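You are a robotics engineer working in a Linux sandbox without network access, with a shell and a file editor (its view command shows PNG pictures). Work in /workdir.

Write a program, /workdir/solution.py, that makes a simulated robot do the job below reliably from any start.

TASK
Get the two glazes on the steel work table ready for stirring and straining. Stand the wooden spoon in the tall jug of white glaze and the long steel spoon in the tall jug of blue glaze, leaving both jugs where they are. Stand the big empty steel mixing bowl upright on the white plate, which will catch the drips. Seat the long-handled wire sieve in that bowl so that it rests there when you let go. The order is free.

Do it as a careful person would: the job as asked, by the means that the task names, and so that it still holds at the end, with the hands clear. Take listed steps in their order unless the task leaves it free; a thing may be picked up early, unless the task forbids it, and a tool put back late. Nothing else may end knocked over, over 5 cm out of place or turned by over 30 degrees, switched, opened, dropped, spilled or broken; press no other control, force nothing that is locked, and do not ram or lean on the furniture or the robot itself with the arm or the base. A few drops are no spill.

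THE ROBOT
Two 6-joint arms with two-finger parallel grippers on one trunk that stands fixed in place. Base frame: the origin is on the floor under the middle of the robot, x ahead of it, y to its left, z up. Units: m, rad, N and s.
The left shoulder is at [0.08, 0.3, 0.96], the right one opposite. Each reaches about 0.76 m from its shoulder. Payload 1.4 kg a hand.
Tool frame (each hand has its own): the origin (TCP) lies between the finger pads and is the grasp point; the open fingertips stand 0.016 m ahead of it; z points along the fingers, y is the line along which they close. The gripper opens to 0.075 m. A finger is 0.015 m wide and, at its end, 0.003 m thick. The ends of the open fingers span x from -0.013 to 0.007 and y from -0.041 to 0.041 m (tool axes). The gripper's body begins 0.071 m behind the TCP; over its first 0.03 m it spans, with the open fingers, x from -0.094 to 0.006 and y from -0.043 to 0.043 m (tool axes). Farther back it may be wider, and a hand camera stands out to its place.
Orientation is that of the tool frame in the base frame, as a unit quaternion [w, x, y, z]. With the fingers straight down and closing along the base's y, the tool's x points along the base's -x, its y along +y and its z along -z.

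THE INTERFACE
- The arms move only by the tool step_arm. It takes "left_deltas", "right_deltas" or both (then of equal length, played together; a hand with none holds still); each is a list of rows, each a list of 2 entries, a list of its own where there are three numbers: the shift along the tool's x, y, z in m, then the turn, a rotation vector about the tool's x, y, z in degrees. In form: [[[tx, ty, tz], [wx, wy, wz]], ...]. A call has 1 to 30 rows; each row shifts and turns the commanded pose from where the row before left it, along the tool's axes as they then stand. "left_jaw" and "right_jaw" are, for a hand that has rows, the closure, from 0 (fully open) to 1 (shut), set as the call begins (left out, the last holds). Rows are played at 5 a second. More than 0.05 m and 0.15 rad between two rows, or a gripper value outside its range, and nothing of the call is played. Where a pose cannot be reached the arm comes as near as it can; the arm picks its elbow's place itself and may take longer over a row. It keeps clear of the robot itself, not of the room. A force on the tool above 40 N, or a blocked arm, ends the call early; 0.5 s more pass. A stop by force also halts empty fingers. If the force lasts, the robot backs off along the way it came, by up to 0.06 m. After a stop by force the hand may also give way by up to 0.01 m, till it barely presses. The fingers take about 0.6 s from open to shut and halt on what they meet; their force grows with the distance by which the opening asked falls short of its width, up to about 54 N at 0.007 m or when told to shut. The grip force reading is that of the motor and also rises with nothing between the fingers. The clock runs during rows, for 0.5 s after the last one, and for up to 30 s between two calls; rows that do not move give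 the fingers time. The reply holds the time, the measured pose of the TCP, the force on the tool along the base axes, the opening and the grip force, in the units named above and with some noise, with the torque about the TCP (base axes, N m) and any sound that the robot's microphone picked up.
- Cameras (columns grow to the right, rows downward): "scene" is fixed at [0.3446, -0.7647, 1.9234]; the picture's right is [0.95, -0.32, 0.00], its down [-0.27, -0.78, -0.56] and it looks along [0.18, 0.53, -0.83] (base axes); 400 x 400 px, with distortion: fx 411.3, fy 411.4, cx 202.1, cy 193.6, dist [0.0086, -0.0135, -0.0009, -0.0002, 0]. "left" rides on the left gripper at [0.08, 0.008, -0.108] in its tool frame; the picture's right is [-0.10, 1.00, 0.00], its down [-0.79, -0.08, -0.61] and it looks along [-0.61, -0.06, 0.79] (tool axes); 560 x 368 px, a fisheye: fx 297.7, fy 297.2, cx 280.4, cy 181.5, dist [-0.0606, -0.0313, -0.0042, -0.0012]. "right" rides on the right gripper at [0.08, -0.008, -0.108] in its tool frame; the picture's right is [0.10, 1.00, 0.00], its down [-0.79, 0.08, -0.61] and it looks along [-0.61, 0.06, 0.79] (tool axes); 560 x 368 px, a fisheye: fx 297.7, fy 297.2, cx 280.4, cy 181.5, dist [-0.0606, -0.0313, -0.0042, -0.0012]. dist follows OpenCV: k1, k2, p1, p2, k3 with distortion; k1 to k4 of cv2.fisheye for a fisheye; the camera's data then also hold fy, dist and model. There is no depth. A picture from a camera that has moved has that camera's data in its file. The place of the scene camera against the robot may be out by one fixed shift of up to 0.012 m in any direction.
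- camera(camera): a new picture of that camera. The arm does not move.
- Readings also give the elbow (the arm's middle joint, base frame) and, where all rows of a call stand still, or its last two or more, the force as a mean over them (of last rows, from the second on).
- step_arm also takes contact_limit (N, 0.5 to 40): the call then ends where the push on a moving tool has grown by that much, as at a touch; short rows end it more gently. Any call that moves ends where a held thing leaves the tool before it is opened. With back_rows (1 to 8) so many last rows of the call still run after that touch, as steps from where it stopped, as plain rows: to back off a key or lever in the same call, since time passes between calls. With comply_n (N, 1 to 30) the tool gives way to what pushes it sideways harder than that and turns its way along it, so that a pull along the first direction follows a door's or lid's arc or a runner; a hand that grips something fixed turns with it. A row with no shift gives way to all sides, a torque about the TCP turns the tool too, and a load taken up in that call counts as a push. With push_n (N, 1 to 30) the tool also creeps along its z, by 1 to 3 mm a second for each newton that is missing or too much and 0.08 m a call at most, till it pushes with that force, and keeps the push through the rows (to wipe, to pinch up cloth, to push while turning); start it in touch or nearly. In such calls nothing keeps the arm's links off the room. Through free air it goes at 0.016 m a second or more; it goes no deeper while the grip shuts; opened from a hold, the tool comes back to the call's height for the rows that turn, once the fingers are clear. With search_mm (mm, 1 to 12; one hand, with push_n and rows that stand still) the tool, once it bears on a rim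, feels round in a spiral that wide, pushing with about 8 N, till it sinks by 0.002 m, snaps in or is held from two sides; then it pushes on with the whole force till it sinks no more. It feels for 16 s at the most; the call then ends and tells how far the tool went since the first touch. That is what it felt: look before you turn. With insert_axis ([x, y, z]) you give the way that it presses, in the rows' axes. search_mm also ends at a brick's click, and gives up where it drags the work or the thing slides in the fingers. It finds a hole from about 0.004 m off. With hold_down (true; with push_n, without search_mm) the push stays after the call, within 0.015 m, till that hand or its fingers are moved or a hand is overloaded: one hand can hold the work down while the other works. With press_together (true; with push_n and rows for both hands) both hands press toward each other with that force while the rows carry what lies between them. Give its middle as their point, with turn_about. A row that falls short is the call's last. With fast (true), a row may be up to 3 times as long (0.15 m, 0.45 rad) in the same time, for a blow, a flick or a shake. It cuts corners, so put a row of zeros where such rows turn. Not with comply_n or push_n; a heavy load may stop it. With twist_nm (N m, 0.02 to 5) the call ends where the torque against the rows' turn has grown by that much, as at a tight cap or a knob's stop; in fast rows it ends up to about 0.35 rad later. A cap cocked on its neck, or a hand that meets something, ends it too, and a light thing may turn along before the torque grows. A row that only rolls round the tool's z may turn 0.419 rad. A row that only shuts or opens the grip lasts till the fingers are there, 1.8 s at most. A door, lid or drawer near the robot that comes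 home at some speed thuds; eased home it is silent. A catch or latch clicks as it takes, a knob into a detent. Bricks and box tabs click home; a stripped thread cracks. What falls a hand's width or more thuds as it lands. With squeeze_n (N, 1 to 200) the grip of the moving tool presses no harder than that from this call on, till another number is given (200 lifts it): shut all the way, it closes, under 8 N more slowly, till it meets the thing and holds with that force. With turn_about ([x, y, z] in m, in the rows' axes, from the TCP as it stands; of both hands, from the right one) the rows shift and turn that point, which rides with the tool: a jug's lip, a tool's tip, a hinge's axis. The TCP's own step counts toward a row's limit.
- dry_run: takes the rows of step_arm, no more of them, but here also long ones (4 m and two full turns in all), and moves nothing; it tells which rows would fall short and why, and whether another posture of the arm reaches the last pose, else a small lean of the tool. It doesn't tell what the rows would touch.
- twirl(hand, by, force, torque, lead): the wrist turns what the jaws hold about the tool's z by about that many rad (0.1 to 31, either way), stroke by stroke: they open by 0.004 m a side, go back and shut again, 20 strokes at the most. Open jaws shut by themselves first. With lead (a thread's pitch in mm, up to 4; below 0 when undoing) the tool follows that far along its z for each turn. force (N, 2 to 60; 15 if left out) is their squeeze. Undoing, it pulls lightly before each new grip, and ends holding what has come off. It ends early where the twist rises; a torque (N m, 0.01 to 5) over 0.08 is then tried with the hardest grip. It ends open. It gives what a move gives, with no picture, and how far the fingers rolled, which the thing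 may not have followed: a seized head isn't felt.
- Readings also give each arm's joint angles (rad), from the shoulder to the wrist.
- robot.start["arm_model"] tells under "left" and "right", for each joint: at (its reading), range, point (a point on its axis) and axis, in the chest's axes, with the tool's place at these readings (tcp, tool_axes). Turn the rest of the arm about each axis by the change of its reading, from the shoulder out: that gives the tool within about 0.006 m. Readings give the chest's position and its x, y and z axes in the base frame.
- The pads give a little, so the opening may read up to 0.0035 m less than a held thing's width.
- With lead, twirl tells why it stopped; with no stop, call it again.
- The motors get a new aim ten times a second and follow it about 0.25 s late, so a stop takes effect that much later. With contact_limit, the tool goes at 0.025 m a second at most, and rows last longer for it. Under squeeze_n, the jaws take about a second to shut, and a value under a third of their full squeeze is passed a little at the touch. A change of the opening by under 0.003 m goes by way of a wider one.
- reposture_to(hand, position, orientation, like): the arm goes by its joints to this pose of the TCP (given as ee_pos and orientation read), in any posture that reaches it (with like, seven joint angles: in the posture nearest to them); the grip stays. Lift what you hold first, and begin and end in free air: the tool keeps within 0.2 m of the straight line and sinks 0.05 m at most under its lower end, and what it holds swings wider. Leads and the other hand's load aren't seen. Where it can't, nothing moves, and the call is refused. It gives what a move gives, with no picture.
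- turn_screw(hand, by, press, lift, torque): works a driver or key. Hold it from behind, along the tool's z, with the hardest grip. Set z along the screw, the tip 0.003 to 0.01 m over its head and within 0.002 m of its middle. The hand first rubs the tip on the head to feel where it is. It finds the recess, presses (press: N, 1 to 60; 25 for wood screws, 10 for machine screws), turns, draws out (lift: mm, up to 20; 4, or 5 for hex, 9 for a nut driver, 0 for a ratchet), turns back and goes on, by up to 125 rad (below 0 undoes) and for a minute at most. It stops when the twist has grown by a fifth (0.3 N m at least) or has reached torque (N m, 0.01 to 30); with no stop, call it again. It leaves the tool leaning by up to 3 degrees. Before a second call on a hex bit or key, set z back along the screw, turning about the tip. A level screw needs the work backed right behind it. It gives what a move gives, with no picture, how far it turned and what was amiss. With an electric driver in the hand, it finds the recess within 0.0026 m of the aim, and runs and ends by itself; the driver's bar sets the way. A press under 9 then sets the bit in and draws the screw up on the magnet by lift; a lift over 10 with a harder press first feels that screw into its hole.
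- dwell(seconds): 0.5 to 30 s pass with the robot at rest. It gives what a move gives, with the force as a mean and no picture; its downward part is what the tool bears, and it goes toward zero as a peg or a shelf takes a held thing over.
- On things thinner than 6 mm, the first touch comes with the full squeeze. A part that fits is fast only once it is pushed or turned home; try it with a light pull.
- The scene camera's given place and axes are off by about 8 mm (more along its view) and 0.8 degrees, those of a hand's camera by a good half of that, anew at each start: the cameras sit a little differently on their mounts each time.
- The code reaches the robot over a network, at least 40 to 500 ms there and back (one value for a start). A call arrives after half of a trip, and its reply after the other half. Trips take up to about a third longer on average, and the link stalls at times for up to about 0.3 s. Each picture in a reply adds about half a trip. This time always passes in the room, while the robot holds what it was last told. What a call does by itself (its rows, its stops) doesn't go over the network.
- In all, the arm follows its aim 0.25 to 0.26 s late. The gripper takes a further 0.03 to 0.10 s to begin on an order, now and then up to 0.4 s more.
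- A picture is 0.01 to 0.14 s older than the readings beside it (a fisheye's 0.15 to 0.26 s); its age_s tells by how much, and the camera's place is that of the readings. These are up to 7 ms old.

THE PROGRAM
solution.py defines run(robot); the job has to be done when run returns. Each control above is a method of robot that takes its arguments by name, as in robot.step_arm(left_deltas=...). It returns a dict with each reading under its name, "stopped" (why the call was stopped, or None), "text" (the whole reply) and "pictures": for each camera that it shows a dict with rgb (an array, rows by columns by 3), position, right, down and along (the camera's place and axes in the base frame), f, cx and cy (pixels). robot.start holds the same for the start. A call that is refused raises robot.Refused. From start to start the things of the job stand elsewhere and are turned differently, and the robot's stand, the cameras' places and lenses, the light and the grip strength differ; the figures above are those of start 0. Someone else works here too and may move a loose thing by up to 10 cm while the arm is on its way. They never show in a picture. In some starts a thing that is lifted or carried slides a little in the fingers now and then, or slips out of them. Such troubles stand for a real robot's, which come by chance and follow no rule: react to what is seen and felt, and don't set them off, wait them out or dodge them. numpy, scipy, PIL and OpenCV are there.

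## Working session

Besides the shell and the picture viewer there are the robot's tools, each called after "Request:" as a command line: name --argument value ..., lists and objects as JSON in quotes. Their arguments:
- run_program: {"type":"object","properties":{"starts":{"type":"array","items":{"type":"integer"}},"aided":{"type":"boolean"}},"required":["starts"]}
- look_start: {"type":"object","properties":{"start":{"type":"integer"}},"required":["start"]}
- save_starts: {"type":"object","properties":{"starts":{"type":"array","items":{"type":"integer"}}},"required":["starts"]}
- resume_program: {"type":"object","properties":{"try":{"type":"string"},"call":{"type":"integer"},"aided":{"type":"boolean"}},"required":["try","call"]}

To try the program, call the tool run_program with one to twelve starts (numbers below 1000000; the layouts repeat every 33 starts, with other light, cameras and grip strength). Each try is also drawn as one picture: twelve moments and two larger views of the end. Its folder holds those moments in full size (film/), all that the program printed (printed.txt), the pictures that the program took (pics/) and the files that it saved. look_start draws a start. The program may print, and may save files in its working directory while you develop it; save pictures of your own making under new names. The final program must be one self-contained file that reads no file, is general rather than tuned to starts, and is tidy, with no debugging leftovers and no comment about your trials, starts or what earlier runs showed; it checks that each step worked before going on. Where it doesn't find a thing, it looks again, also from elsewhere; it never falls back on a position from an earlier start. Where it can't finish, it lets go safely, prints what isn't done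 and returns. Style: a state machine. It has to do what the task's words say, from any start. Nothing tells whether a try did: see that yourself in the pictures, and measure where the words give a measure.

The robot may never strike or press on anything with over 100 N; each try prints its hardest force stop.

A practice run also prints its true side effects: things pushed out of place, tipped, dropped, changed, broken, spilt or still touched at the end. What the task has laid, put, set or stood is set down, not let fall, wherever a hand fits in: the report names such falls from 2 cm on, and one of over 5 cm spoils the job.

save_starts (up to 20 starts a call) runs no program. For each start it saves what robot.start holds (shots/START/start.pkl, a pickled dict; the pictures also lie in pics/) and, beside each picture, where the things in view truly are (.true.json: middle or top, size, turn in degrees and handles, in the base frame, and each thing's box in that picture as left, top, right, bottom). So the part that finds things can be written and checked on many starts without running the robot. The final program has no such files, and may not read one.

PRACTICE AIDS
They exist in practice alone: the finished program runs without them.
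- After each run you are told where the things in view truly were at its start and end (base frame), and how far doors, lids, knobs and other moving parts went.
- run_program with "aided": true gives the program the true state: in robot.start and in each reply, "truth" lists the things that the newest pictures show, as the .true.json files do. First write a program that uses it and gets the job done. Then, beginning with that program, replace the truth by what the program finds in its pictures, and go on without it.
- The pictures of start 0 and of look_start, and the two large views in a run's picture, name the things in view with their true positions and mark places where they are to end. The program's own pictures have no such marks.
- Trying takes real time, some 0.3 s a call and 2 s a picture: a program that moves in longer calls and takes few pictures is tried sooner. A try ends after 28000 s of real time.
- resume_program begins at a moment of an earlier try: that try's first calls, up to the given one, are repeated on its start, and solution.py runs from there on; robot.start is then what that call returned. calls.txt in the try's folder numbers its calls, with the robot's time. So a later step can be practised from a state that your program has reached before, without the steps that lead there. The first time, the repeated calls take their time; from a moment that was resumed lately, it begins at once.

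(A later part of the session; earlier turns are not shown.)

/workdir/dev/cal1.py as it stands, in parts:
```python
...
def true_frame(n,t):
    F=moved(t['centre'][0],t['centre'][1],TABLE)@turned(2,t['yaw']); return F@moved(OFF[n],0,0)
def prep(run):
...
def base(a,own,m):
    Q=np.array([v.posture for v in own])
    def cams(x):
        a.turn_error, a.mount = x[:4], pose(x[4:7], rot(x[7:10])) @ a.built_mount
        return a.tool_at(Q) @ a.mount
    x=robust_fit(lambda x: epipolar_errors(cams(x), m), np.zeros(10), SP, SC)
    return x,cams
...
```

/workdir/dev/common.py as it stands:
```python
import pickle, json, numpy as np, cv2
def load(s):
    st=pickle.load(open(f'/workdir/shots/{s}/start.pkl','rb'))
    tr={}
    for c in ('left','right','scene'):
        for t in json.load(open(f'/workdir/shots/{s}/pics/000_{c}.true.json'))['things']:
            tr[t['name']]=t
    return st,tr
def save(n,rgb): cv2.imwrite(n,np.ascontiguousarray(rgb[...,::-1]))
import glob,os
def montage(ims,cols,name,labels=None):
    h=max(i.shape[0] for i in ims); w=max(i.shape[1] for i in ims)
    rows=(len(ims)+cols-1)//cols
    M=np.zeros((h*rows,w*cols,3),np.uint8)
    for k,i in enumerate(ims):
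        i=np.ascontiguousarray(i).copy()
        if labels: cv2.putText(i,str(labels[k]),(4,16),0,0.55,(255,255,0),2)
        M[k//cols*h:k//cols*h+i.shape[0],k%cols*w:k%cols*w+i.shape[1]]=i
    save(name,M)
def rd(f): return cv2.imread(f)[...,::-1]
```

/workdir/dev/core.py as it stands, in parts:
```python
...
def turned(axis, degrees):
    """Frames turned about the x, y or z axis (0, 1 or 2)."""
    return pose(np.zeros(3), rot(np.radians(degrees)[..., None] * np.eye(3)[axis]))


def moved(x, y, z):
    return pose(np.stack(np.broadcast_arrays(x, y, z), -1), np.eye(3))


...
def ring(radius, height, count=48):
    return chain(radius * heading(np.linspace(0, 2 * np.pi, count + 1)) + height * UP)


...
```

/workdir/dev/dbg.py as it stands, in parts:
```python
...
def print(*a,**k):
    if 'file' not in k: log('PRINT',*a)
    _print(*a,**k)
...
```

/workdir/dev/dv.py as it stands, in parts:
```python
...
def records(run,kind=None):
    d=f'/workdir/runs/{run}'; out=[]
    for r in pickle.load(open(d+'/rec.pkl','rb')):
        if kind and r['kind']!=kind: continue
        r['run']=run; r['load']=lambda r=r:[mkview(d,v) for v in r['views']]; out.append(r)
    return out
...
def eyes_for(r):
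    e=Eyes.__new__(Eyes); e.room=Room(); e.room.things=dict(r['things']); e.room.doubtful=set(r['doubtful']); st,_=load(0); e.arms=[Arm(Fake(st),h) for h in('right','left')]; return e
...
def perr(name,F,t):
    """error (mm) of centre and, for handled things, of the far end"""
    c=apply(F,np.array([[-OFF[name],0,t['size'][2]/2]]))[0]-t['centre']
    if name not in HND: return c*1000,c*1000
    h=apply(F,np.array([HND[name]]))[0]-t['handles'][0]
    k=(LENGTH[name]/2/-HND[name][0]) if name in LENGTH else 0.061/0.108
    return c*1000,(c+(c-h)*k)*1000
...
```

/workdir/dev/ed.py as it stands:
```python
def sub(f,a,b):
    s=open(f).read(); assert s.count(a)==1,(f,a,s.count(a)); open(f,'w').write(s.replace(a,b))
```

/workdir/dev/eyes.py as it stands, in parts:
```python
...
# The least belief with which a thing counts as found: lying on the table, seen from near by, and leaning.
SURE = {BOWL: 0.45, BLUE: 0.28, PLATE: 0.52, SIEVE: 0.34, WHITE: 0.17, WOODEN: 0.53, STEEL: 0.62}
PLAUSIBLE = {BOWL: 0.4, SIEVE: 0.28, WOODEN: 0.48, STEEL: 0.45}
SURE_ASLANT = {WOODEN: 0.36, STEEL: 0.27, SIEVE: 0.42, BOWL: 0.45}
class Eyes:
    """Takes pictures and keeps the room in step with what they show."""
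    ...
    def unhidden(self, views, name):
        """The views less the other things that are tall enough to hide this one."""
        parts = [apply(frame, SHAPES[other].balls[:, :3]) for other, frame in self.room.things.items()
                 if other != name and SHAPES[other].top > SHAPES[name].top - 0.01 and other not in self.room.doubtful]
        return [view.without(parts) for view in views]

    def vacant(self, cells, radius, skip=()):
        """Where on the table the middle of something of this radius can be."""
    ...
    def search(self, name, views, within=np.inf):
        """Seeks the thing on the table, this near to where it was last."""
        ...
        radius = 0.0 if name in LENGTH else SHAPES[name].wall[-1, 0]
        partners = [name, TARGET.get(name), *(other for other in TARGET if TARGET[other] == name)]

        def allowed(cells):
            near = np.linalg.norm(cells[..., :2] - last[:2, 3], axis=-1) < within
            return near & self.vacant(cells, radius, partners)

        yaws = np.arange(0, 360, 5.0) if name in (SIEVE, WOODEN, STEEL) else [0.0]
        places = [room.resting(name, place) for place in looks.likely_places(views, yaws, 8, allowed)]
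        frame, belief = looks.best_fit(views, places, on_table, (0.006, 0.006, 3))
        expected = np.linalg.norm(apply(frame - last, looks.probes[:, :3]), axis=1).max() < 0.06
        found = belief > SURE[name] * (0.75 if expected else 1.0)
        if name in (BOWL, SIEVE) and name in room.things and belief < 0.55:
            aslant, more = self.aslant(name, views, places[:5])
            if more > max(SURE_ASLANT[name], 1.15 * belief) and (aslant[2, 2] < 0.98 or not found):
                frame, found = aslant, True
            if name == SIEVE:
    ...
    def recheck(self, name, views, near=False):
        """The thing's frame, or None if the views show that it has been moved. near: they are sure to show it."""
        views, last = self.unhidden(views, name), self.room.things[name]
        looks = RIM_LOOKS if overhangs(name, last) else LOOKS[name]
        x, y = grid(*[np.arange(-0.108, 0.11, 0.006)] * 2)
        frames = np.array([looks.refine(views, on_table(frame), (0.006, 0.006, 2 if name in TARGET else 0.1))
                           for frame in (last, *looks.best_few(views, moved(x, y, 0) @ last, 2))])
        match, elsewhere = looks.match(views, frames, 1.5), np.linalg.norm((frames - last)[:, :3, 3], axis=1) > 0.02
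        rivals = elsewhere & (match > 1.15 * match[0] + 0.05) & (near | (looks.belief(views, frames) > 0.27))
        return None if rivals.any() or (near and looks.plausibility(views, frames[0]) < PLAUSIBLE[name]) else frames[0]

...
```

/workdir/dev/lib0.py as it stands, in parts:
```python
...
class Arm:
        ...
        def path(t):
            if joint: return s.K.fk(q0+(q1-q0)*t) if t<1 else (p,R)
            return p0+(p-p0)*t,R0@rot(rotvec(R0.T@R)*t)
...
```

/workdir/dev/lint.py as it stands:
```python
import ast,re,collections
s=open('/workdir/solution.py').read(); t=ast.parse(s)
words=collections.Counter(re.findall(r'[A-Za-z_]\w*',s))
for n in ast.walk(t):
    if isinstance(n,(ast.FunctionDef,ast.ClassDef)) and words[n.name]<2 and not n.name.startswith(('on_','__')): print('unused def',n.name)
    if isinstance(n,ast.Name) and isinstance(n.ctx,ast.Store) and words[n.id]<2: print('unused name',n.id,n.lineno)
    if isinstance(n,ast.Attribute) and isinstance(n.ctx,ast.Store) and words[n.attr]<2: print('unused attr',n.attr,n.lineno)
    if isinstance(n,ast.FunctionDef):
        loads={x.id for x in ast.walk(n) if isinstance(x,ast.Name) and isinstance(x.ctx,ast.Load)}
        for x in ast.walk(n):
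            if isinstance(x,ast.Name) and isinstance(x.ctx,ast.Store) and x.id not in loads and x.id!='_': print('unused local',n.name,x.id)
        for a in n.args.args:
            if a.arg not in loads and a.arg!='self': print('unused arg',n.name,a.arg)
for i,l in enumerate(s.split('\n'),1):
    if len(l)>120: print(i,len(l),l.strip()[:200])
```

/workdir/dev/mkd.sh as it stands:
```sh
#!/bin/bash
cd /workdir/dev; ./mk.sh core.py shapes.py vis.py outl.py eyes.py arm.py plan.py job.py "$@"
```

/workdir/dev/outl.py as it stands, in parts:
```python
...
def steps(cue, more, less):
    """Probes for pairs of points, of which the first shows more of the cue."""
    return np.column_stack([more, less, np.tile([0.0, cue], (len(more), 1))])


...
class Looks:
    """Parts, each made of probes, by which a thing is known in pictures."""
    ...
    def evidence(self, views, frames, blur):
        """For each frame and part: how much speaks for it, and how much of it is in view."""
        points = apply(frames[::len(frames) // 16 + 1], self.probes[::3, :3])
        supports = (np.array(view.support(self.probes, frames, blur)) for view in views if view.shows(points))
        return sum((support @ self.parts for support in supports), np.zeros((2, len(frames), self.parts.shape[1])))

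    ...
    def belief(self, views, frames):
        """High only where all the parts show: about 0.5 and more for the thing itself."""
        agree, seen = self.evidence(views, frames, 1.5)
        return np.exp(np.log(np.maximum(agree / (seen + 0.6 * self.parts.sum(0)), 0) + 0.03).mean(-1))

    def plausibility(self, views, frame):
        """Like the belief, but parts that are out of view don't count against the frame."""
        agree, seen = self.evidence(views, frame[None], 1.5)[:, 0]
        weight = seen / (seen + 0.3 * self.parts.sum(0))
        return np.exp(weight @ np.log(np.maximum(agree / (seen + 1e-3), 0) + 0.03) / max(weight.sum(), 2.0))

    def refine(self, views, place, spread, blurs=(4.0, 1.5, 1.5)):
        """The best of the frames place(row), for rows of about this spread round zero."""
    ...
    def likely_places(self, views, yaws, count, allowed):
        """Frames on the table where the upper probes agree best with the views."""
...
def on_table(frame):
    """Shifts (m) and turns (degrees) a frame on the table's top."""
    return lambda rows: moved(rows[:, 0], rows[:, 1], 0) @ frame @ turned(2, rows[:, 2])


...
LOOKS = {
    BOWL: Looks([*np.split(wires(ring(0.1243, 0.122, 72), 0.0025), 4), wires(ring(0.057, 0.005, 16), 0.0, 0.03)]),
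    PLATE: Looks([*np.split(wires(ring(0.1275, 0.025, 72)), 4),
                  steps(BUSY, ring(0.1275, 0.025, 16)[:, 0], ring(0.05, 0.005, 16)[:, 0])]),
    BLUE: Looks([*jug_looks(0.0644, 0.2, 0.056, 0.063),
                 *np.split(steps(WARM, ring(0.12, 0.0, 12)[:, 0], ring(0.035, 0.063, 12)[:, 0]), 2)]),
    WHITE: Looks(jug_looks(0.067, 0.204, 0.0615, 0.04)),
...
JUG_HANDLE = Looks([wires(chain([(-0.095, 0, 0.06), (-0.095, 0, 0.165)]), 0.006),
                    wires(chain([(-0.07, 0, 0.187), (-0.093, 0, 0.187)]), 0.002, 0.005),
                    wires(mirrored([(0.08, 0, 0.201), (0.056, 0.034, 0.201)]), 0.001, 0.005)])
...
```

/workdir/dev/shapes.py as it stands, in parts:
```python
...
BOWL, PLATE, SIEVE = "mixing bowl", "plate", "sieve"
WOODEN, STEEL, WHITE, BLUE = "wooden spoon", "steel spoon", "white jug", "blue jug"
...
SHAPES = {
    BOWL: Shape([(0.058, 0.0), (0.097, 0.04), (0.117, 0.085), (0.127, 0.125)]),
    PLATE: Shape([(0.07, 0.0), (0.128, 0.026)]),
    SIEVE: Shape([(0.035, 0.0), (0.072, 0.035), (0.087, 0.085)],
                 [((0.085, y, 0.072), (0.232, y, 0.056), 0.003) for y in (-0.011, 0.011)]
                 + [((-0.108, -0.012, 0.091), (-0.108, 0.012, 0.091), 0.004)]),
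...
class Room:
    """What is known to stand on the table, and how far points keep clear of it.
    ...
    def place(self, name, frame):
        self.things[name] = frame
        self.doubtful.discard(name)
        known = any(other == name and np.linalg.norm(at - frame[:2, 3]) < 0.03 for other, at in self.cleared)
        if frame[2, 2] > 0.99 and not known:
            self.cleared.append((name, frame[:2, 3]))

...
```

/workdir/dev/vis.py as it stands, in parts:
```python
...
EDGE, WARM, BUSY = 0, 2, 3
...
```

```bash
cd /workdir/dev; export OMP_NUM_THREADS=1; cat > w5.py <<'E'
from cal1 import *
runs=sorted(os.path.basename(r) for r in glob.glob('/workdir/runs/0[23]*') if int(os.path.basename(r)[:3])>=26)
seen=set(); todo=[]
for r in runs[::-1]:
    s=int(r.split('start')[1])
    if (s not in seen or r=='038_start1011') and len(glob.glob(f'/workdir/runs/{r}/pics/0[0-6]*_left.png'))>=11: seen.add(s); todo.append((r,s))
def calibrated(run):
    P,T=prep(run); V=[]
    for a,own,m in P:
        x,cams=base(a,own,m)
        for v,f in zip(own,cams(x)): v.frame=f
        V+=own
    return [p[0] for p in P],V,T
if __name__=='__main__':
  for r,s in todo[int(sys.argv[1])::2]:
    A,views,T=calibrated(r); e=Eyes(None,A,Room()); rec={}
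    for n in (BOWL,BLUE,PLATE,SIEVE,WHITE):
        if n not in T: print(r,'no truth',n); continue
        if n in (BLUE,WHITE):
            vs=e.unhidden(views,n); L=LOOKS[n]
            pl=L.likely_places(vs,[0.0],14,lambda c:e.vacant(c,SHAPES[n].wall[-1,0],[n]))
            rows=[]
            for p in pl:
                F=L.refine(vs,on_table(p),(0.006,0.006,3)); ev=L.evidence(vs,F[None],1.5)[:,0]
                fr=F@turned(2,np.arange(0,360,5.0)); hb=JUG_HANDLE.belief(vs,fr); hv=JUG_HANDLE.evidence(vs,fr[[hb.argmax()]],1.5)[:,0]
                d=np.linalg.norm((F-true_frame(n,T[n]))[:2,3])
                rows.append(dict(F=fr[hb.argmax()],d=d,b=L.belief(vs,F[None])[0],h=hb.max(),ev=ev,hv=hv))
            rec[n]=rows
        e.room.place(n,LOOKS[n].refine(views,on_table(true_frame(n,T[n])),(0.006,0.006,3)))
    pickle.dump(rec,open(f'/tmp/jug_{r}.pkl','wb'))
    o=[]
    for n,rows in rec.items():
        t=[(i,x) for i,x in enumerate(rows) if x['d']<0.03]; f=max((x for x in rows if x['d']>0.06),key=lambda x:x['b'])
        o.append('%s true %s false %.2f h %.2f at %s'%(n[:5],'r%d %.2f h %.2f'%(t[0][0],t[0][1]['b'],t[0][1]['h']) if t else 'NONE',f['b'],f['h'],f['F'][:2,3]))
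    print(r,' | '.join(o),flush=True)
E
(python3 w5.py 0 > /tmp/c0.txt 2>&1 &); timeout 570 python3 w5.py 1 > /tmp/c1.txt 2>&1; sleep 5; cat /tmp/c0.txt /tmp/c1.txt
```

```text
039_start1011 blue  true r0 0.51 h 0.43 false 0.25 h 0.15 at [ 0.51 -0.85] | white true r0 0.47 h 0.45 false 0.20 h 0.16 at [0.47 0.33]
038_start1010 blue  true r0 0.53 h 0.53 false 0.22 h 0.36 at [ 0.48 -0.22] | white true r0 0.50 h 0.40 false 0.18 h 0.13 at [0.46 0.37]
038_start1008 blue  true r2 0.42 h 0.34 false 0.33 h 0.25 at [ 0.51 -0.88] | white true r7 0.37 h 0.25 false 0.20 h 0.17 at [ 0.61 -0.67]
038_start1006 blue  true r0 0.52 h 0.55 false 0.21 h 0.19 at [0.46 0.35] | white true r0 0.51 h 0.37 false 0.24 h 0.17 at [0.46 0.4 ]
038_start1004 blue  true r0 0.39 h 0.47 false 0.30 h 0.18 at [ 0.56 -0.81] | white true r0 0.35 h 0.34 false 0.19 h 0.11 at [0.73 0.35]
038_start1002 blue  true r0 0.53 h 0.53 false 0.27 h 0.15 at [ 0.51 -0.86] | white true r1 0.45 h 0.34 false 0.14 h 0.13 at [ 0.61 -0.63]
038_start1000 blue  true r0 0.45 h 0.46 false 0.26 h 0.31 at [ 0.49 -0.22] | white true r1 0.38 h 0.34 false 0.17 h 0.16 at [0.46 0.36]
037_start211 blue  true r1 0.36 h 0.34 false 0.25 h 0.15 at [ 0.51 -0.8 ] | white true r0 0.47 h 0.37 false 0.19 h 0.18 at [0.46 0.71]
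037_start200 blue  true r0 0.49 h 0.43 false 0.22 h 0.44 at [ 0.48 -0.17] | white true r0 0.45 h 0.49 false 0.23 h 0.24 at [0.46 0.42]
032_start326 blue  true r0 0.52 h 0.48 false 0.23 h 0.22 at [ 0.43 -0.27] | white true r1 0.44 h 0.25 false 0.18 h 0.16 at [0.69 0.51]
032_start321 blue  true r0 0.47 h 0.65 false 0.17 h 0.19 at [0.5  0.21] | white true r0 0.41 h 0.42 false 0.16 h 0.19 at [0.48 0.69]
032_start313 blue  true r0 0.46 h 0.44 false 0.22 h 0.16 at [ 0.51 -0.86] | white true r0 0.43 h 0.37 false 0.24 h 0.22 at [0.46 0.36]
038_start1011 blue  true r0 0.47 h 0.47 false 0.22 h 0.15 at [ 0.52 -0.85] | white true r1 0.42 h 0.46 false 0.18 h 0.17 at [0.47 0.35]
038_start1009 blue  true r0 0.53 h 0.52 false 0.21 h 0.46 at [ 0.49 -0.22] | white true r1 0.44 h 0.47 false 0.19 h 0.17 at [0.61 0.01]
038_start1007 blue  true r0 0.55 h 0.55 false 0.26 h 0.33 at [ 0.48 -0.22] | white true r0 0.51 h 0.43 false 0.13 h 0.13 at [0.65 0.27]
038_start1005 blue  true r0 0.53 h 0.52 false 0.25 h 0.16 at [ 0.52 -0.85] | white true r0 0.48 h 0.45 false 0.18 h 0.11 at [0.47 0.44]
038_start1003 blue  true r1 0.30 h 0.32 false 0.31 h 0.19 at [ 0.52 -0.81] | white true r0 0.39 h 0.25 false 0.25 h 0.26 at [0.61 0.06]
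038_start1001 blue  true r0 0.45 h 0.44 false 0.21 h 0.19 at [0.46 0.41] | white true r0 0.35 h 0.37 false 0.24 h 0.20 at [0.47 0.41]
037_start223 blue  true r0 0.43 h 0.47 false 0.26 h 0.14 at [ 0.52 -0.8 ] | white true r0 0.52 h 0.39 false 0.23 h 0.22 at [0.46 0.69]
037_start204 blue  true r0 0.48 h 0.44 false 0.27 h 0.16 at [ 0.52 -0.86] | white true r1 0.48 h 0.37 false 0.18 h 0.14 at [0.68 0.33]
035_start228 blue  true r0 0.43 h 0.43 false 0.19 h 0.12 at [0.71 0.42] | white true r1 0.38 h 0.43 false 0.22 h 0.18 at [0.46 0.38]
032_start324 blue  true r0 0.53 h 0.52 false 0.21 h 0.39 at [ 0.44 -0.27] | white true r0 0.47 h 0.35 false 0.14 h 0.15 at [0.63 0.24]
032_start319 blue  true r0 0.44 h 0.37 false 0.22 h 0.40 at [ 0.49 -0.17] | white true r0 0.37 h 0.35 false 0.23 h 0.14 at [ 0.73 -0.64]
032_start312 blue  true r0 0.55 h 0.50 false 0.23 h 0.42 at [ 0.48 -0.22] | white true r0 0.51 h 0.42 false 0.18 h 0.21 at [0.47 0.39]
```

```bash
cd /workdir/dev; export OMP_NUM_THREADS=1; cat > w6.py <<'E'
from dv import *
R={f[9:-4]:pickle.load(open(f,'rb')) for f in glob.glob('/tmp/jug_*.pkl')}
for n in (BLUE,WHITE):
    for w in (0,0.25,0.33,0.4,0.5):
        T=[];F=[]
        for r,rec in R.items():
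            sc=lambda x:x['b']**(1-w)*x['h']**w
            T.append(max(sc(x) for x in rec[n] if x['d']<0.03)); F.append(max(sc(x) for x in rec[n] if x['d']>0.06))
        T,F=np.array(T),np.array(F); print(n,w,'true min',np.sort(T)[:4],'false max',np.sort(F)[::-1][:4],'ratio',np.sort(T/F)[:4])
    print('true parts',np.mean([[x['ev'][0]/x['ev'][1] for x in rec[n] if x['d']<0.03][0] for rec in R.values()],0), np.mean([[x['hv'][0]/x['hv'][1] for x in rec[n] if x['d']<0.03][0] for rec in R.values()],0))
    fs=[max((x for x in rec[n] if x['d']>0.06),key=lambda x:x['b']) for rec in R.values()]
    print('false parts',np.mean([x['ev'][0]/x['ev'][1] for x in fs],0), np.mean([x['hv'][0]/(x['hv'][1]+1e-3) for x in fs],0))
E
python3 w6.py; for n in "white jug" "blue jug" plate "mixing bowl"; do echo $n; grep -h -A3 "^ALIGN" ../runs/0[23]*/log.txt | grep "recheck $n" | sed "s/.*recheck $n //" | awk '{print $1"/"$3}' | sort -n | head -14 | tr '\n' ' '; echo; done
```

```text
blue jug 0 true min [0.3  0.36 0.39 0.42] false max [0.33 0.31 0.3  0.27] ratio [0.98 1.27 1.29 1.4 ]
blue jug 0.25 true min [0.31 0.35 0.4  0.41] false max [0.31 0.28 0.27 0.27] ratio [1.11 1.3  1.52 1.54]
blue jug 0.33 true min [0.31 0.35 0.39 0.41] false max [0.3  0.28 0.28 0.28] ratio [1.16 1.31 1.42 1.55]
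blue jug 0.4 true min [0.31 0.35 0.39 0.41] false max [0.3  0.29 0.29 0.29] ratio [1.2  1.32 1.33 1.46]
blue jug 0.5 true min [0.31 0.35 0.38 0.4 ] false max [0.31 0.31 0.31 0.31] ratio [1.22 1.26 1.33 1.36]
true parts [0.46 0.59 0.37 0.34 0.64 0.64] [0.49 0.37 0.67]
false parts [0.28 0.24 0.31 0.25 0.41 0.38] [0.27 0.3  0.28]
white jug 0 true min [0.35 0.35 0.37 0.37] false max [0.25 0.24 0.24 0.24] ratio [1.51 1.58 1.58 1.77]
white jug 0.25 true min [0.34 0.35 0.35 0.36] false max [0.25 0.23 0.23 0.23] ratio [1.39 1.59 1.77 1.77]
white jug 0.33 true min [0.33 0.33 0.35 0.36] false max [0.25 0.23 0.23 0.23] ratio [1.33 1.61 1.74 1.76]
white jug 0.4 true min [0.32 0.32 0.35 0.35] false max [0.25 0.23 0.23 0.23] ratio [1.29 1.64 1.67 1.75]
white jug 0.5 true min [0.31 0.31 0.33 0.35] false max [0.25 0.23 0.23 0.22] ratio [1.22 1.51 1.67 1.74]
true parts [0.36 0.41 0.67 0.5 ] [0.85 0.35 0.29]
false parts [0.24 0.24 0.14 0.2 ] [0.09 0.22 0.23]
white jug
0.55/237 0.59/236 0.63/219 0.67/269 0.73/290 0.75/291 0.78/293 0.81/255 0.81/264 0.82/289 0.84/303 0.85/304 0.86/255 0.86/300 
blue jug
0.54/238 0.62/232 0.90/293 0.95/273 0.98/290 1.05/327 1.07/200 1.07/252 1.07/258 1.10/278 1.10/302 1.11/235 1.14/328 1.14/352 
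plate
0.56/202 0.63/75 0.64/273 0.64/78 0.66/241 0.67/198 0.68/272 0.70/246 0.70/299 0.71/274 0.73/267 0.73/270 0.76/169 0.77/85 
mixing bowl
0.33/413 0.34/339 0.36/289 0.36/410 0.40/275 0.42/207 0.42/291 0.44/307 0.47/193 0.49/411 0.50/204 0.52/248 0.52/260 0.52/271 
```

```bash
cd /workdir/dev; export OMP_NUM_THREADS=1; cat > w7.py <<'E'
from w5 import *
X=Looks([steps(WARM, ring(0.12, 0.0, 12)[:, 0], ring(0.035, z, 12)[:, 0]) for z in (0.19,0.14)]+[steps(WARM, ring(0.035, 0.19, 12)[:, 0], ring(0.035, 0.063, 12)[:, 0])])
for r,s in todo[int(sys.argv[1])::2]:
    if not os.path.exists(f'/tmp/jug_{r}.pkl'): continue
    rec=pickle.load(open(f'/tmp/jug_{r}.pkl','rb'))
    A,views,T=calibrated(r); e=Eyes(None,A,Room()); e.room.place(BOWL,true_frame(BOWL,T[BOWL])); vs=e.unhidden(views,BLUE)
    rows=rec[BLUE]; t=[x for x in rows if x['d']<0.03][0]; fs=sorted((x for x in rows if x['d']>0.06),key=lambda x:-x['b'])[:2]
    o=[]
    for x in [t]+fs:
        a,n=X.evidence(vs,x['F'][None],1.5)[:,0]; o.append('%s b %.2f %s'%(x['F'][:2,3],x['b'],a/(n+1e-3)))
    print(r,' | '.join(o),flush=True)
E
(python3 w7.py 0 > /tmp/c0.txt 2>&1 &); timeout 570 python3 w7.py 1 > /tmp/c1.txt 2>&1; sleep 5; cat /tmp/c0.txt /tmp/c1.txt
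```

```text
039_start1011 [ 0.51 -0.06] b 0.51 [ 0.66  0.62 -0.34] | [ 0.51 -0.85] b 0.25 [-0.28  0.53  0.9 ] | [ 0.48 -0.22] b 0.23 [0.03 0.08 0.16]
038_start1010 [ 0.51 -0.06] b 0.53 [ 0.62  0.57 -0.36] | [ 0.48 -0.22] b 0.22 [0.01 0.05 0.14] | [ 0.51 -0.85] b 0.21 [-0.28  0.67  0.83]
038_start1008 [ 0.51 -0.05] b 0.42 [ 0.61  0.59 -0.25] | [ 0.51 -0.88] b 0.33 [-0.24  0.31  0.92] | [ 0.48 -0.21] b 0.24 [0.06 0.09 0.12]
038_start1006 [ 0.51 -0.06] b 0.52 [ 0.63  0.59 -0.36] | [0.46 0.35] b 0.21 [-0.06  0.    0.12] | [ 0.51 -0.86] b 0.21 [-0.3   0.68  0.83]
038_start1004 [ 0.56 -0.01] b 0.39 [ 0.75  0.67 -0.45] | [ 0.56 -0.81] b 0.30 [-0.22  0.77  0.72] | [ 0.53 -0.17] b 0.15 [ 0.02 -0.03  0.04]
038_start1002 [ 0.51 -0.06] b 0.53 [ 0.63  0.61 -0.35] | [ 0.51 -0.86] b 0.27 [-0.32  0.6   0.86] | [ 0.48 -0.21] b 0.23 [0.06 0.09 0.17]
038_start1000 [ 0.51 -0.07] b 0.45 [ 0.71  0.65 -0.54] | [ 0.49 -0.22] b 0.26 [0.06 0.11 0.21] | [0.66 0.3 ] b 0.20 [0.08 0.12 0.08]
037_start211 [ 0.51 -0.01] b 0.36 [ 0.82  0.69 -0.52] | [ 0.51 -0.8 ] b 0.25 [-0.3   0.69  0.76] | [ 0.49 -0.17] b 0.19 [0.06 0.06 0.14]
037_start200 [ 0.51 -0.01] b 0.49 [ 0.78  0.74 -0.43] | [ 0.48 -0.17] b 0.22 [0.05 0.07 0.1 ] | [0.46 0.42] b 0.19 [-0.06  0.02  0.12]
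032_start326 [ 0.46 -0.11] b 0.52 [ 0.67  0.64 -0.22] | [ 0.43 -0.27] b 0.23 [-0.04  0.05  0.14] | [0.64 0.29] b 0.21 [0.37 0.4  0.13]
032_start321 [ 0.55 -0.01] b 0.47 [ 0.72  0.65 -0.52] | [0.5  0.21] b 0.17 [0.07 0.06 0.08] | [ 0.53 -0.16] b 0.17 [ 0.   -0.02  0.03]
032_start313 [ 0.5  -0.07] b 0.46 [ 0.62  0.61 -0.32] | [ 0.51 -0.86] b 0.22 [-0.34  0.68  0.85] | [ 0.47 -0.22] b 0.21 [0.02 0.01 0.11]
038_start1011 [ 0.51 -0.06] b 0.47 [ 0.68  0.64 -0.36] | [ 0.52 -0.85] b 0.22 [-0.26  0.61  0.91] | [0.47 0.43] b 0.19 [-0.07  0.02  0.13]
038_start1009 [ 0.51 -0.07] b 0.53 [ 0.61  0.59 -0.33] | [ 0.49 -0.22] b 0.21 [0.01 0.06 0.15] | [ 0.63 -0.12] b 0.17 [0.09 0.27 0.16]
038_start1007 [ 0.51 -0.06] b 0.55 [ 0.67  0.62 -0.36] | [ 0.48 -0.22] b 0.26 [0.05 0.09 0.16] | [ 0.51 -0.84] b 0.18 [-0.33  0.68  0.82]
038_start1005 [ 0.51 -0.06] b 0.53 [ 0.65  0.6  -0.4 ] | [ 0.52 -0.85] b 0.25 [-0.23  0.68  0.94] | [ 0.49 -0.22] b 0.22 [0.02 0.07 0.14]
038_start1003 [ 0.51 -0.03] b 0.30 [ 0.74  0.66 -0.45] | [ 0.52 -0.81] b 0.31 [-0.31  0.73  0.83] | [0.43 0.57] b 0.19 [-0.04 -0.06  0.21]
038_start1001 [ 0.51 -0.06] b 0.45 [ 0.66  0.59 -0.47] | [0.46 0.41] b 0.21 [0.03 0.08 0.09] | [ 0.48 -0.22] b 0.19 [0.02 0.06 0.1 ]
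037_start223 [ 0.51 -0.01] b 0.43 [ 0.79  0.7  -0.44] | [ 0.52 -0.8 ] b 0.26 [-0.32  0.65  0.85] | [ 0.49 -0.16] b 0.19 [0.06 0.07 0.15]
037_start204 [ 0.51 -0.05] b 0.48 [ 0.7   0.64 -0.43] | [ 0.52 -0.86] b 0.27 [-0.31  0.67  0.88] | [ 0.48 -0.21] b 0.23 [0.09 0.14 0.2 ]
035_start228 [ 0.51 -0.07] b 0.43 [ 0.69  0.62 -0.44] | [0.71 0.42] b 0.19 [-0.02  0.46  0.13] | [ 0.49 -0.22] b 0.17 [-0.04  0.01  0.13]
032_start324 [ 0.46 -0.12] b 0.53 [ 0.68  0.67 -0.21] | [ 0.44 -0.27] b 0.21 [-0.05 -0.01  0.14] | [0.68 0.38] b 0.20 [-0.16  0.47  0.27]
032_start319 [ 0.51 -0.02] b 0.44 [ 0.66  0.7  -0.37] | [ 0.49 -0.17] b 0.22 [0.01 0.05 0.11] | [ 0.51 -0.78] b 0.21 [-0.39  0.6   0.86]
032_start312 [ 0.51 -0.06] b 0.55 [ 0.64  0.61 -0.38] | [ 0.48 -0.22] b 0.23 [0.03 0.08 0.16] | [ 0.51 -0.85] b 0.23 [-0.31  0.63  0.94]
```

```bash
cd /workdir/dev; export OMP_NUM_THREADS=1; grep -h "MOVED.*jug" ../runs/*/log.txt | cut -c1-150 | head; grep -h "recheck white jug" ../runs/0[23]*/log.txt | awk '{print $4"/"$6}' | sort -n | head -8 | tr '\n' ' '; echo;  grep -h "recheck blue jug" ../runs/0[23]*/log.txt | awk '{print $4"/"$6}' | sort -n | head -8 | tr '\n' ' '; python3 - <<'E'
from ed import sub
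sub('outl.py','''                 *np.split(steps(WARM, ring(0.12, 0.0, 12)[:, 0], ring(0.035, 0.063, 12)[:, 0]), 2)]),''',
'''                 *np.split(steps(WARM, ring(0.12, 0.0, 12)[:, 0], ring(0.035, 0.063, 12)[:, 0]), 2),
                 steps(WARM, ring(0.12, 0.0, 12)[:, 0], ring(0.035, 0.19, 12)[:, 0])]),''')
sub('eyes.py','WHITE: 0.17,','WHITE: 0.26,')
sub('eyes.py','PLAUSIBLE = {BOWL: 0.4, SIEVE: 0.28, WOODEN: 0.48, STEEL: 0.45}','PLAUSIBLE = {BOWL: 0.4, SIEVE: 0.28, WOODEN: 0.48, STEEL: 0.45, WHITE: 0.36, BLUE: 0.36}')
sub('eyes.py','looks.likely_places(views, yaws, 8, allowed)','looks.likely_places(views, yaws, 14, allowed)')
sub('eyes.py','''        return None if rivals.any() or (near and looks.plausibility(views, frames[0]) < PLAUSIBLE[name]) else frames[0]''',
'''        gone = (near or name in (WHITE, BLUE)) and looks.plausibility(views, frames[0]) < PLAUSIBLE[name]
        return None if gone or rivals.any() else frames[0]''')
E
cat > w8.py <<'E'
from dv import *
import sys
runs=sorted(os.path.basename(os.path.dirname(r)) for r in glob.glob('/workdir/runs/03*/rec.pkl'))
for run in runs[int(sys.argv[1])::2]:
    o=[]
    for r in records(run,'recheck'):
        n=r['args'][0]
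        if n not in (WHITE,BLUE): continue
        try: views=r['load']()
        except Exception as x: continue
        e=eyes_for(r); last=e.room.things[n]; got={}
        pl=Looks.plausibility; bf=Looks.best_fit
        def p(s,*a): got['p']=pl(s,*a); return got['p']
        def b(self,views,frames,vary,spread,favour=1.0):
            fr=np.array([self.refine(views,vary(f),spread) for f in frames]); be=self.belief(views,fr); got['x']=(fr,be); return fr[be.argmax()],be.max()
        Looks.plausibility=p; Looks.best_fit=b
        F=e.recheck(n,views); s='%s %dv pl %.2f %s'%(n[:5],len(views),got['p'],'NONE' if F is None else (1000*(F-last)[:2,3]).round())
        if len(views)>5 and sum(n[:5] in x and 'srch' in x for x in o)==0:
            e.search(n,views,0.35); fr,be=got['x']; d=np.linalg.norm((fr-last)[:,:2,3],axis=1); s+=' srch %.2f/%.2f'%(be[d<0.02].max(initial=0),be[d>0.06].max(initial=0))
        if len(views)<5:
            fp=[]
            for dx,dy in ((-0.02,0.57),(0.0,0.1),(0.1,0.0),(0,-0.1)):
                e.room.things[n]=moved(dx,dy,0)@last; F=e.recheck(n,views); fp.append('%.2f%s'%(got['p'],'' if F is None else '!'))
            s+=' false '+','.join(fp)
        o.append(s); Looks.plausibility=pl; Looks.best_fit=bf
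    if o: print(run,' | '.join(o),flush=True)
E
(timeout 500 python3 w8.py 0 > /tmp/c0.txt 2>&1 &); timeout 500 python3 w8.py 1 > /tmp/c1.txt 2>&1; sleep 5; echo; cat /tmp/c0.txt /tmp/c1.txt
```

```text
    !!MOVED white jug [0.482, -0.151, 1.002] -75.0 0 -> [0.472, -0.122, 1.002] -76.0 0 calls 146 147
    !!MOVED white jug [0.482, -0.151, 1.002] -75.0 0 -> [0.48, -0.139, 1.002] -61.0 0 calls 350 351
    !!MOVED white jug [0.482, -0.201, 1.002] -75.0 0 -> [0.499, -0.177, 1.002] -61.0 0 calls 239 240
    !!MOVED white jug [0.482, -0.201, 1.002] -75.0 0 -> [0.485, -0.199, 1.002] -65.0 0 calls 180 181
    !!MOVED blue jug [0.542, -0.068, 1.0] 16.0 0 -> [0.542, -0.094, 1.001] 34.0 1 calls 414 415
    !!MOVED blue jug [0.442, -0.118, 1.0] 16.0 0 -> [0.445, -0.125, 1.0] 24.0 0 calls 98 99
    !!MOVED blue jug [0.492, -0.018, 1.0] 16.0 0 -> [0.49, -0.026, 1.0] 16.0 0 calls 223 224
0.34/1132 0.36/1174 0.40/1160 0.42/1318 0.44/1248 0.47/1166 0.50/1329 0.52/1008 
0.34/1062 0.36/887 0.40/1111 0.42/1367 0.44/1277 0.47/1044 0.50/1229 0.52/1188 
030_start300 white 3v pl 0.51 [1. 1.] false 0.15,0.12,0.06,0.13 | white 3v pl 0.51 [0. 1.] false 0.15,0.11,0.06,0.13 | white 8v pl 0.51 [ 1. -0.] srch 0.48/0.16 | blue  3v pl 0.28 NONE false 0.10,0.19,0.07,0.24 | blue  8v pl 0.44 [ 0. -0.] srch 0.38/0.12 | white 8v pl 0.53 [-0.  0.] | blue  8v pl 0.35 NONE
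030_start302 white 3v pl 0.18 NONE false 0.13,0.10,0.15,0.03 | white 3v pl 0.20 NONE false 0.13,0.10,0.16,0.03 | white 8v pl 0.44 [ 1. -0.] srch 0.40/0.17 | blue  3v pl 0.36 [2. 0.] false 0.18,0.07,0.08,0.13 | blue  8v pl 0.35 NONE srch 0.32/0.20 | white 8v pl 0.43 [-0.  0.] | blue  8v pl 0.34 NONE
030_start304 white 3v pl 0.53 [-1. -1.] false 0.17,0.16,0.08,0.15 | white 8v pl 0.50 [ 0. -1.] srch 0.46/0.21 | blue  3v pl 0.34 NONE false 0.08,0.19,0.06,0.35 | blue  8v pl 0.48 [2. 0.] srch 0.41/0.18 | white 8v pl 0.53 [0. 0.] | blue  8v pl 0.39 [ 0. -0.]
030_start306 white 3v pl 0.47 [ 0. -2.] false 0.17,0.15,0.08,0.13 | white 3v pl 0.46 [ 0. -2.] false 0.17,0.13,0.08,0.13 | white 8v pl 0.43 [ 1. -0.] srch 0.40/0.15 | blue  3v pl 0.30 NONE false 0.09,0.18,0.07,0.21 | blue  8v pl 0.44 [ 2. -4.] srch 0.40/0.11 | white 8v pl 0.42 [ 0. -1.] | blue  8v pl 0.41 [0. 1.]
030_start308 white 3v pl 0.43 [2. 1.] false 0.14,0.12,0.09,0.06 | white 8v pl 0.46 [-0. -4.] srch 0.41/0.19 | blue  3v pl 0.26 NONE false 0.16,0.10,0.06,0.17 | blue  8v pl 0.44 [ 1. -2.] srch 0.39/0.21 | white 8v pl 0.44 [0. 2.] | blue  8v pl 0.35 NONE | blue  8v pl 0.44 [-0.  1.]
030_start310 white 3v pl 0.12 NONE false 0.14,0.08,0.07,0.05 | white 8v pl 0.47 [-0.  1.] srch 0.43/0.16 | blue  3v pl 0.29 NONE false 0.10,0.05,0.09,0.18 | blue  8v pl 0.39 [-0.  1.] srch 0.35/0.16 | blue  8v pl 0.38 [0. 0.] | blue  14v pl 0.38 [-1.  1.] | white 8v pl 0.43 [0. 0.] | blue  8v pl 0.34 NONE | blue  8v pl 0.39 [0. 0.] | blue  14v pl 0.37 [-0.  0.]
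032_start312 white 3v pl 0.49 [ 0. -2.] false 0.15,0.15,0.08,0.08 | white 9v pl 0.56 [ 1. -1.] srch 0.50/0.17 | blue  3v pl 0.29 NONE false 0.05,0.18,0.07,0.19 | blue  3v pl 0.28 NONE false 0.05,0.22,0.07,0.19 | blue  9v pl 0.45 [ 1. -1.] srch 0.43/0.16 | white 9v pl 0.56 [ 0. -0.] | blue  9v pl 0.41 [-0.  0.]
032_start319 white 3v pl 0.52 [-1.  3.] false 0.05,0.11,0.12,0.03 | white 3v pl 0.54 [-1.  2.] false 0.05,0.11,0.13,0.03 | white 9v pl 0.40 [-0. -1.] srch 0.34/0.18 | blue  3v pl 0.25 NONE false 0.05,0.08,0.05,0.12 | blue  9v pl 0.34 NONE srch 0.29/0.17 | white 9v pl 0.40 [ 1. -0.] | blue  9v pl 0.25 NONE
032_start324 white 3v pl 0.41 [-2. -2.] false 0.08,0.08,0.08,0.14 | white 9v pl 0.48 [-0.  0.] srch 0.44/0.16 | blue  3v pl 0.43 [-6.  0.] false 0.06,0.04,0.09,0.27 | blue  3v pl 0.41 [-5.  0.] false 0.06,0.04,0.09,0.25 | blue  3v pl 0.41 [-4.  0.] false 0.06,0.04,0.09,0.25 | blue  9v pl 0.54 [-0. -0.] srch 0.48/0.14 | white 9v pl 0.46 [ 0. -0.] | blue  9v pl 0.51 [0. 0.]
030_start301 white 3v pl 0.48 [-2. -1.] false 0.24,0.16,0.14,0.06 | white 8v pl 0.53 [0. 1.] srch 0.48/0.16 | blue  3v pl 0.24 NONE false 0.04,0.08,0.07,0.16 | blue  8v pl 0.47 [-0.  0.] srch 0.43/0.14 | white 8v pl 0.52 [ 0. -1.] | blue  8v pl 0.40 [-0.  1.]
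030_start303 white 3v pl 0.42 [ 1. -4.] false 0.11,0.20,0.09,0.08 | white 3v pl 0.43 [ 1. -4.] false 0.12,0.20,0.09,0.08 | white 8v pl 0.58 [ 1. -0.] srch 0.53/0.19 | blue  3v pl 0.25 NONE false 0.07,0.19,0.07,0.28 | blue  8v pl 0.49 [2. 0.] srch 0.40/0.18 | white 8v pl 0.58 [0. 0.] | blue  8v pl 0.40 [-0.  0.]
030_start305 white 3v pl 0.40 [ 0. -5.] false 0.18,0.06,0.10,0.04 | white 8v pl 0.52 [ 1. -1.] srch 0.47/0.19 | blue  3v pl 0.30 NONE false 0.08,0.08,0.06,0.19 | blue  8v pl 0.49 [0. 2.] srch 0.43/0.28 | white 8v pl 0.50 [1. 0.] | blue  8v pl 0.40 [0. 0.]
030_start307 white 3v pl 0.44 [1. 2.] false 0.13,0.08,0.09,0.03 | white 8v pl 0.49 [ 1. -0.] srch 0.44/0.18 | blue  3v pl 0.29 NONE false 0.08,0.08,0.05,0.25 | blue  8v pl 0.42 [1. 0.] srch 0.37/0.16 | white 8v pl 0.49 [-1.  0.] | blue  8v pl 0.37 [0. 0.]
030_start309 white 3v pl 0.12 NONE false 0.12,0.07,0.06,0.04 | white 8v pl 0.43 [ 1. -0.] srch 0.42/0.15 | blue  3v pl 0.24 NONE false 0.15,0.06,0.07,0.25 | blue  8v pl 0.48 [ 1. -0.] srch 0.41/0.10 | white 8v pl 0.43 [ 1. -0.] | blue  8v pl 0.37 [0. 0.]
030_start311 white 3v pl 0.19 NONE false 0.10,0.12,0.06,0.07 | white 8v pl 0.43 [ 1. -1.] srch 0.39/0.13 | blue  3v pl 0.25 NONE false 0.06,0.17,0.08,0.12 | blue  8v pl 0.31 NONE srch 0.27/0.20 | white 8v pl 0.42 [-1.  1.] | blue  8v pl 0.37 [0. 1.]
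032_start313 white 3v pl 0.46 [-2. -1.] false 0.21,0.27,0.08,0.09 | white 3v pl 0.48 [-2. -2.] false 0.22,0.27,0.08,0.09 | white 9v pl 0.35 NONE srch 0.33/0.15 | blue  3v pl 0.29 NONE false 0.14,0.22,0.07,0.20 | blue  9v pl 0.38 [ 1. -4.] srch 0.35/0.16 | white 9v pl 0.35 NONE | blue  9v pl 0.30 NONE
032_start321 white 3v pl 0.13 NONE false 0.52!,0.09,0.13,0.08 | white 3v pl 0.13 NONE false 0.55!,0.09,0.13,0.08 | white 9v pl 0.35 NONE srch 0.31/0.18 | blue  3v pl 0.32 NONE false 0.09,0.06,0.09,0.18 | blue  9v pl 0.20 NONE srch 0.22/0.11 | blue  9v pl 0.24 NONE | blue  15v pl 0.28 NONE | blue  25v pl 0.36 NONE | blue  25v pl 0.36 [ 0. -0.] | white 9v pl 0.38 [-0. -1.]
032_start326 white 3v pl 0.18 NONE false 0.18,0.08,0.04,0.12 | white 9v pl 0.39 [ 3. -0.] srch 0.35/0.15 | blue  3v pl 0.13 NONE false 0.08,0.06,0.06,0.14 | blue  9v pl 0.46 [ 1. -3.] srch 0.41/0.15 | white 9v pl 0.39 [0. 0.] | blue  9v pl 0.33 NONE
039_start1011 white 3v pl 0.48 [ 1. -2.] false 0.03,0.17,0.12,0.07 | white 9v pl 0.53 [ 1. -1.] srch 0.47/0.17 | blue  3v pl 0.33 NONE false 0.07,0.20,0.08,0.43! | blue  3v pl 0.32 NONE false 0.08,0.20,0.08,0.42! | blue  9v pl 0.42 [ 1. -2.] srch 0.40/0.13 | white 9v pl 0.52 [ 0. -0.] | blue  9v pl 0.34 NONE
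```

```bash
cd /workdir/dev; export OMP_NUM_THREADS=1; python3 - <<'E'
from ed import sub
sub('eyes.py','PLAUSIBLE = {BOWL: 0.4, SIEVE: 0.28, WOODEN: 0.48, STEEL: 0.45, WHITE: 0.36, BLUE: 0.36}','PLAUSIBLE = {BOWL: 0.4, SIEVE: 0.28, WOODEN: 0.48, STEEL: 0.45}')
sub('eyes.py','''        gone = (near or name in (WHITE, BLUE)) and looks.plausibility(views, frames[0]) < PLAUSIBLE[name]
        return None if gone or rivals.any() else frames[0]''','''        return None if rivals.any() or (near and looks.plausibility(views, frames[0]) < PLAUSIBLE[name]) else frames[0]''')
E
cat > w9.py <<'E'
from dv import *
import sys
NEW=LOOKS[BLUE]; OLD=Looks([NEW.probes[NEW.parts[:,i]>0] for i in range(6)])
runs=sorted(os.path.basename(os.path.dirname(r)) for r in glob.glob('/workdir/runs/0[23]*/rec.pkl') if int(r.split('/')[3][:3])>=26)
for run in runs[int(sys.argv[1])::2]:
    o=[]
    for r in records(run,'recheck'):
        n=r['args'][0]
        if n!=BLUE or BLUE not in r['truth']: continue
        try: views=r['load']()
        except Exception as x: continue
        e=eyes_for(r); last=e.room.things[n]; s='%dv'%len(views)
        for L in (OLD,NEW):
            LOOKS[BLUE]=L; F=e.recheck(n,views); vs=e.unhidden(views,n)
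            s+=' NONE' if F is None else ' %.2f %s'%(L.belief(vs,F[None])[0],perr(n,F,r['truth'][n])[0][:2].round())
        o.append(s)
    if o: print(run,' | '.join(o[:3]),flush=True)
E
(timeout 500 python3 w9.py 0 > /tmp/c0.txt 2>&1 &); timeout 500 python3 w9.py 1 > /tmp/c1.txt 2>&1; sleep 5; echo; cat /tmp/c0.txt /tmp/c1.txt
```

```text
030_start300 3v 0.17 [-5. -0.] 0.19 [-5. -1.] | 8v 0.38 [-2.  1.] 0.39 [-2.  1.] | 8v 0.28 [-3.  0.] 0.30 [-2. -0.]
030_start302 3v 0.23 [-5. -7.] 0.23 [-4. -8.] | 8v 0.29 [-5. -6.] 0.31 [-5. -6.] | 8v 0.26 [-5. -6.] 0.29 [-5. -7.]
030_start304 3v 0.21 [-1.  3.] 0.22 [-1.  3.] | 8v 0.41 [3. 6.] 0.42 [3. 6.] | 8v 0.32 [3. 5.] 0.33 [3. 5.]
030_start306 3v 0.22 [-7. -5.] 0.21 [-7. -5.] | 8v 0.38 [-2. -3.] 0.39 [-2. -3.] | 8v 0.33 [-2. -2.] 0.35 [-2. -2.]
030_start308 3v 0.17 [4. 0.] 0.18 [5. 0.] | 8v 0.38 [ 3. -3.] 0.40 [ 3. -3.] | 8v 0.28 [ 2. -5.] 0.30 [ 2. -5.]
030_start310 3v 0.22 [-3.  3.] 0.20 [-2.  2.] | 8v 0.36 [-1.  3.] 0.34 [-1.  3.] | 8v 0.36 [-0.  3.] 0.34 [-0.  3.]
032_start312 3v 0.17 [-3.  3.] 0.19 [-3.  2.] | 3v 0.17 [-3.  3.] 0.18 [-2.  2.] | 9v 0.39 [-0.  1.] 0.40 [-0.  1.]
032_start319 3v 0.15 [-1. -3.] 0.17 [ 1. -3.] | 9v 0.29 [  0. -12.] 0.30 [  0. -12.] | 9v 0.19 [  1. -14.] 0.21 [  1. -15.]
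032_start324 3v 0.29 [-7. -2.] 0.29 [-6. -2.] | 3v 0.28 [-7. -2.] 0.27 [-5. -2.] | 3v 0.28 [-7. -2.] 0.27 [-5. -2.]
030_start301 3v 0.15 [-5. -0.] 0.16 [-4. -1.] | 8v 0.40 [-1. -2.] 0.42 [-1. -2.] | 8v 0.33 [-1. -1.] 0.35 [-1. -1.]
030_start303 3v 0.16 [-1.  3.] 0.16 [-1.  3.] | 8v 0.43 [1. 5.] 0.43 [1. 5.] | 8v 0.33 [0. 5.] 0.34 [1. 5.]
030_start305 3v 0.18 [-1. -3.] 0.20 [-1. -3.] | 8v 0.43 [0. 1.] 0.44 [0. 1.] | 8v 0.33 [1. 1.] 0.34 [1. 1.]
030_start307 3v 0.19 [-6. -0.] 0.20 [-6. -1.] | 8v 0.36 [-6. -3.] 0.37 [-6. -3.] | 8v 0.31 [-6. -3.] 0.32 [-6. -3.]
030_start309 3v 0.19 [-4.  4.] 0.18 [-3.  5.] | 8v 0.43 [-1.  7.] 0.42 [-1.  6.] | 8v 0.32 [-1.  7.] 0.32 [-1.  7.]
030_start311 3v 0.14 [-3.  3.] 0.16 [-1.  2.] | 8v 0.25 [-2.  5.] 0.27 [-2.  5.] | 8v 0.29 [-2.  6.] 0.32 [-2.  6.]
032_start313 3v 0.18 [-10.  -4.] 0.19 [-9. -4.] | 9v 0.32 [-6. -6.] 0.33 [-5. -7.] | 9v 0.24 [-5. -3.] 0.26 [-5. -3.]
032_start321 3v 0.20 [-6.  2.] 0.21 [-6.  1.] | 9v 0.17 [-6.  1.] 0.18 [-6.  0.] | 9v 0.20 [-5.  0.] 0.22 [-5.  0.]
032_start326 3v 0.08 [-7.  8.] 0.09 [-6.  7.] | 9v 0.39 [-6.  9.] 0.41 [-6.  9.] | 9v 0.26 [-5. 10.] 0.28 [-5. 10.]
039_start1011 3v 0.25 [-3.  3.] 0.23 [-2.  3.] | 3v 0.25 [-3.  3.] 0.22 [-2.  3.] | 9v 0.38 [-3.  1.] 0.37 [-3.  1.]
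```

```bash
cd /workdir/dev; export OMP_NUM_THREADS=1; python3 - <<'E'
import glob,re,numpy as np,collections
c=collections.Counter(); n=0
for f in sorted(glob.glob('/workdir/runs/*/log.txt')):
    st=''; n+=1
    for l in open(f):
        if l[0].isupper() and not l.startswith('PRINT'): st=l.split(' call')[0]
        m=re.search(r'MOVED (.*?) (\[.*?\]).*-> (\[.*?\])',l)
        if m:
            d=np.linalg.norm(np.subtract(eval(m[2]),eval(m[3])))
            if d>0.03: c[(m[1],st)]+=1
print(n); [print(k,v) for k,v in sorted(c.items())]
E
./mkd.sh; python3 lint.py; diff ../solution.py bak23/solution.py
```

```text
99
('mixing bowl', 'AIM mixing bowl') 4
('mixing bowl', 'CARRY sieve') 1
('mixing bowl', 'RECOVER mixing bowl') 28
('sieve', 'GRASP sieve') 4
('sieve', 'LOCATE mixing bowl') 1
('sieve', 'LOCATE sieve') 52
('sieve', 'RECOVER sieve') 14
('steel spoon', 'AIM steel spoon') 3
('steel spoon', 'GRASP steel spoon') 3
('steel spoon', 'RECOVER steel spoon') 5
('white jug', 'CARRY steel spoon') 1
('wooden spoon', 'AIM wooden spoon') 2
('wooden spoon', 'APPROACH wooden spoon') 1
('wooden spoon', 'CARRY steel spoon') 4
('wooden spoon', 'GRASP wooden spoon') 3
('wooden spoon', 'RECOVER wooden spoon') 28
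480c480
<         points = apply(frames[::len(frames) // 16 + 1], self.probes[::3, :3])
---
>         points = apply(frames[::len(frames) // 8 + 1], self.probes[::3, :3])
567,568c567
<                  *np.split(steps(WARM, ring(0.12, 0.0, 12)[:, 0], ring(0.035, 0.063, 12)[:, 0]), 2),
<                  steps(WARM, ring(0.12, 0.0, 12)[:, 0], ring(0.035, 0.19, 12)[:, 0])]),
---
>                  *np.split(steps(WARM, ring(0.12, 0.0, 12)[:, 0], ring(0.035, 0.063, 12)[:, 0]), 2)]),
606c605
< SURE = {BOWL: 0.45, BLUE: 0.28, PLATE: 0.52, SIEVE: 0.34, WHITE: 0.26, WOODEN: 0.53, STEEL: 0.62}
---
> SURE = {BOWL: 0.45, BLUE: 0.28, PLATE: 0.52, SIEVE: 0.34, WHITE: 0.17, WOODEN: 0.53, STEEL: 0.62}
674c673
<         places = [room.resting(name, place) for place in looks.likely_places(views, yaws, 14, allowed)]
---
>         places = [room.resting(name, place) for place in looks.likely_places(views, yaws, 8, allowed)]
```

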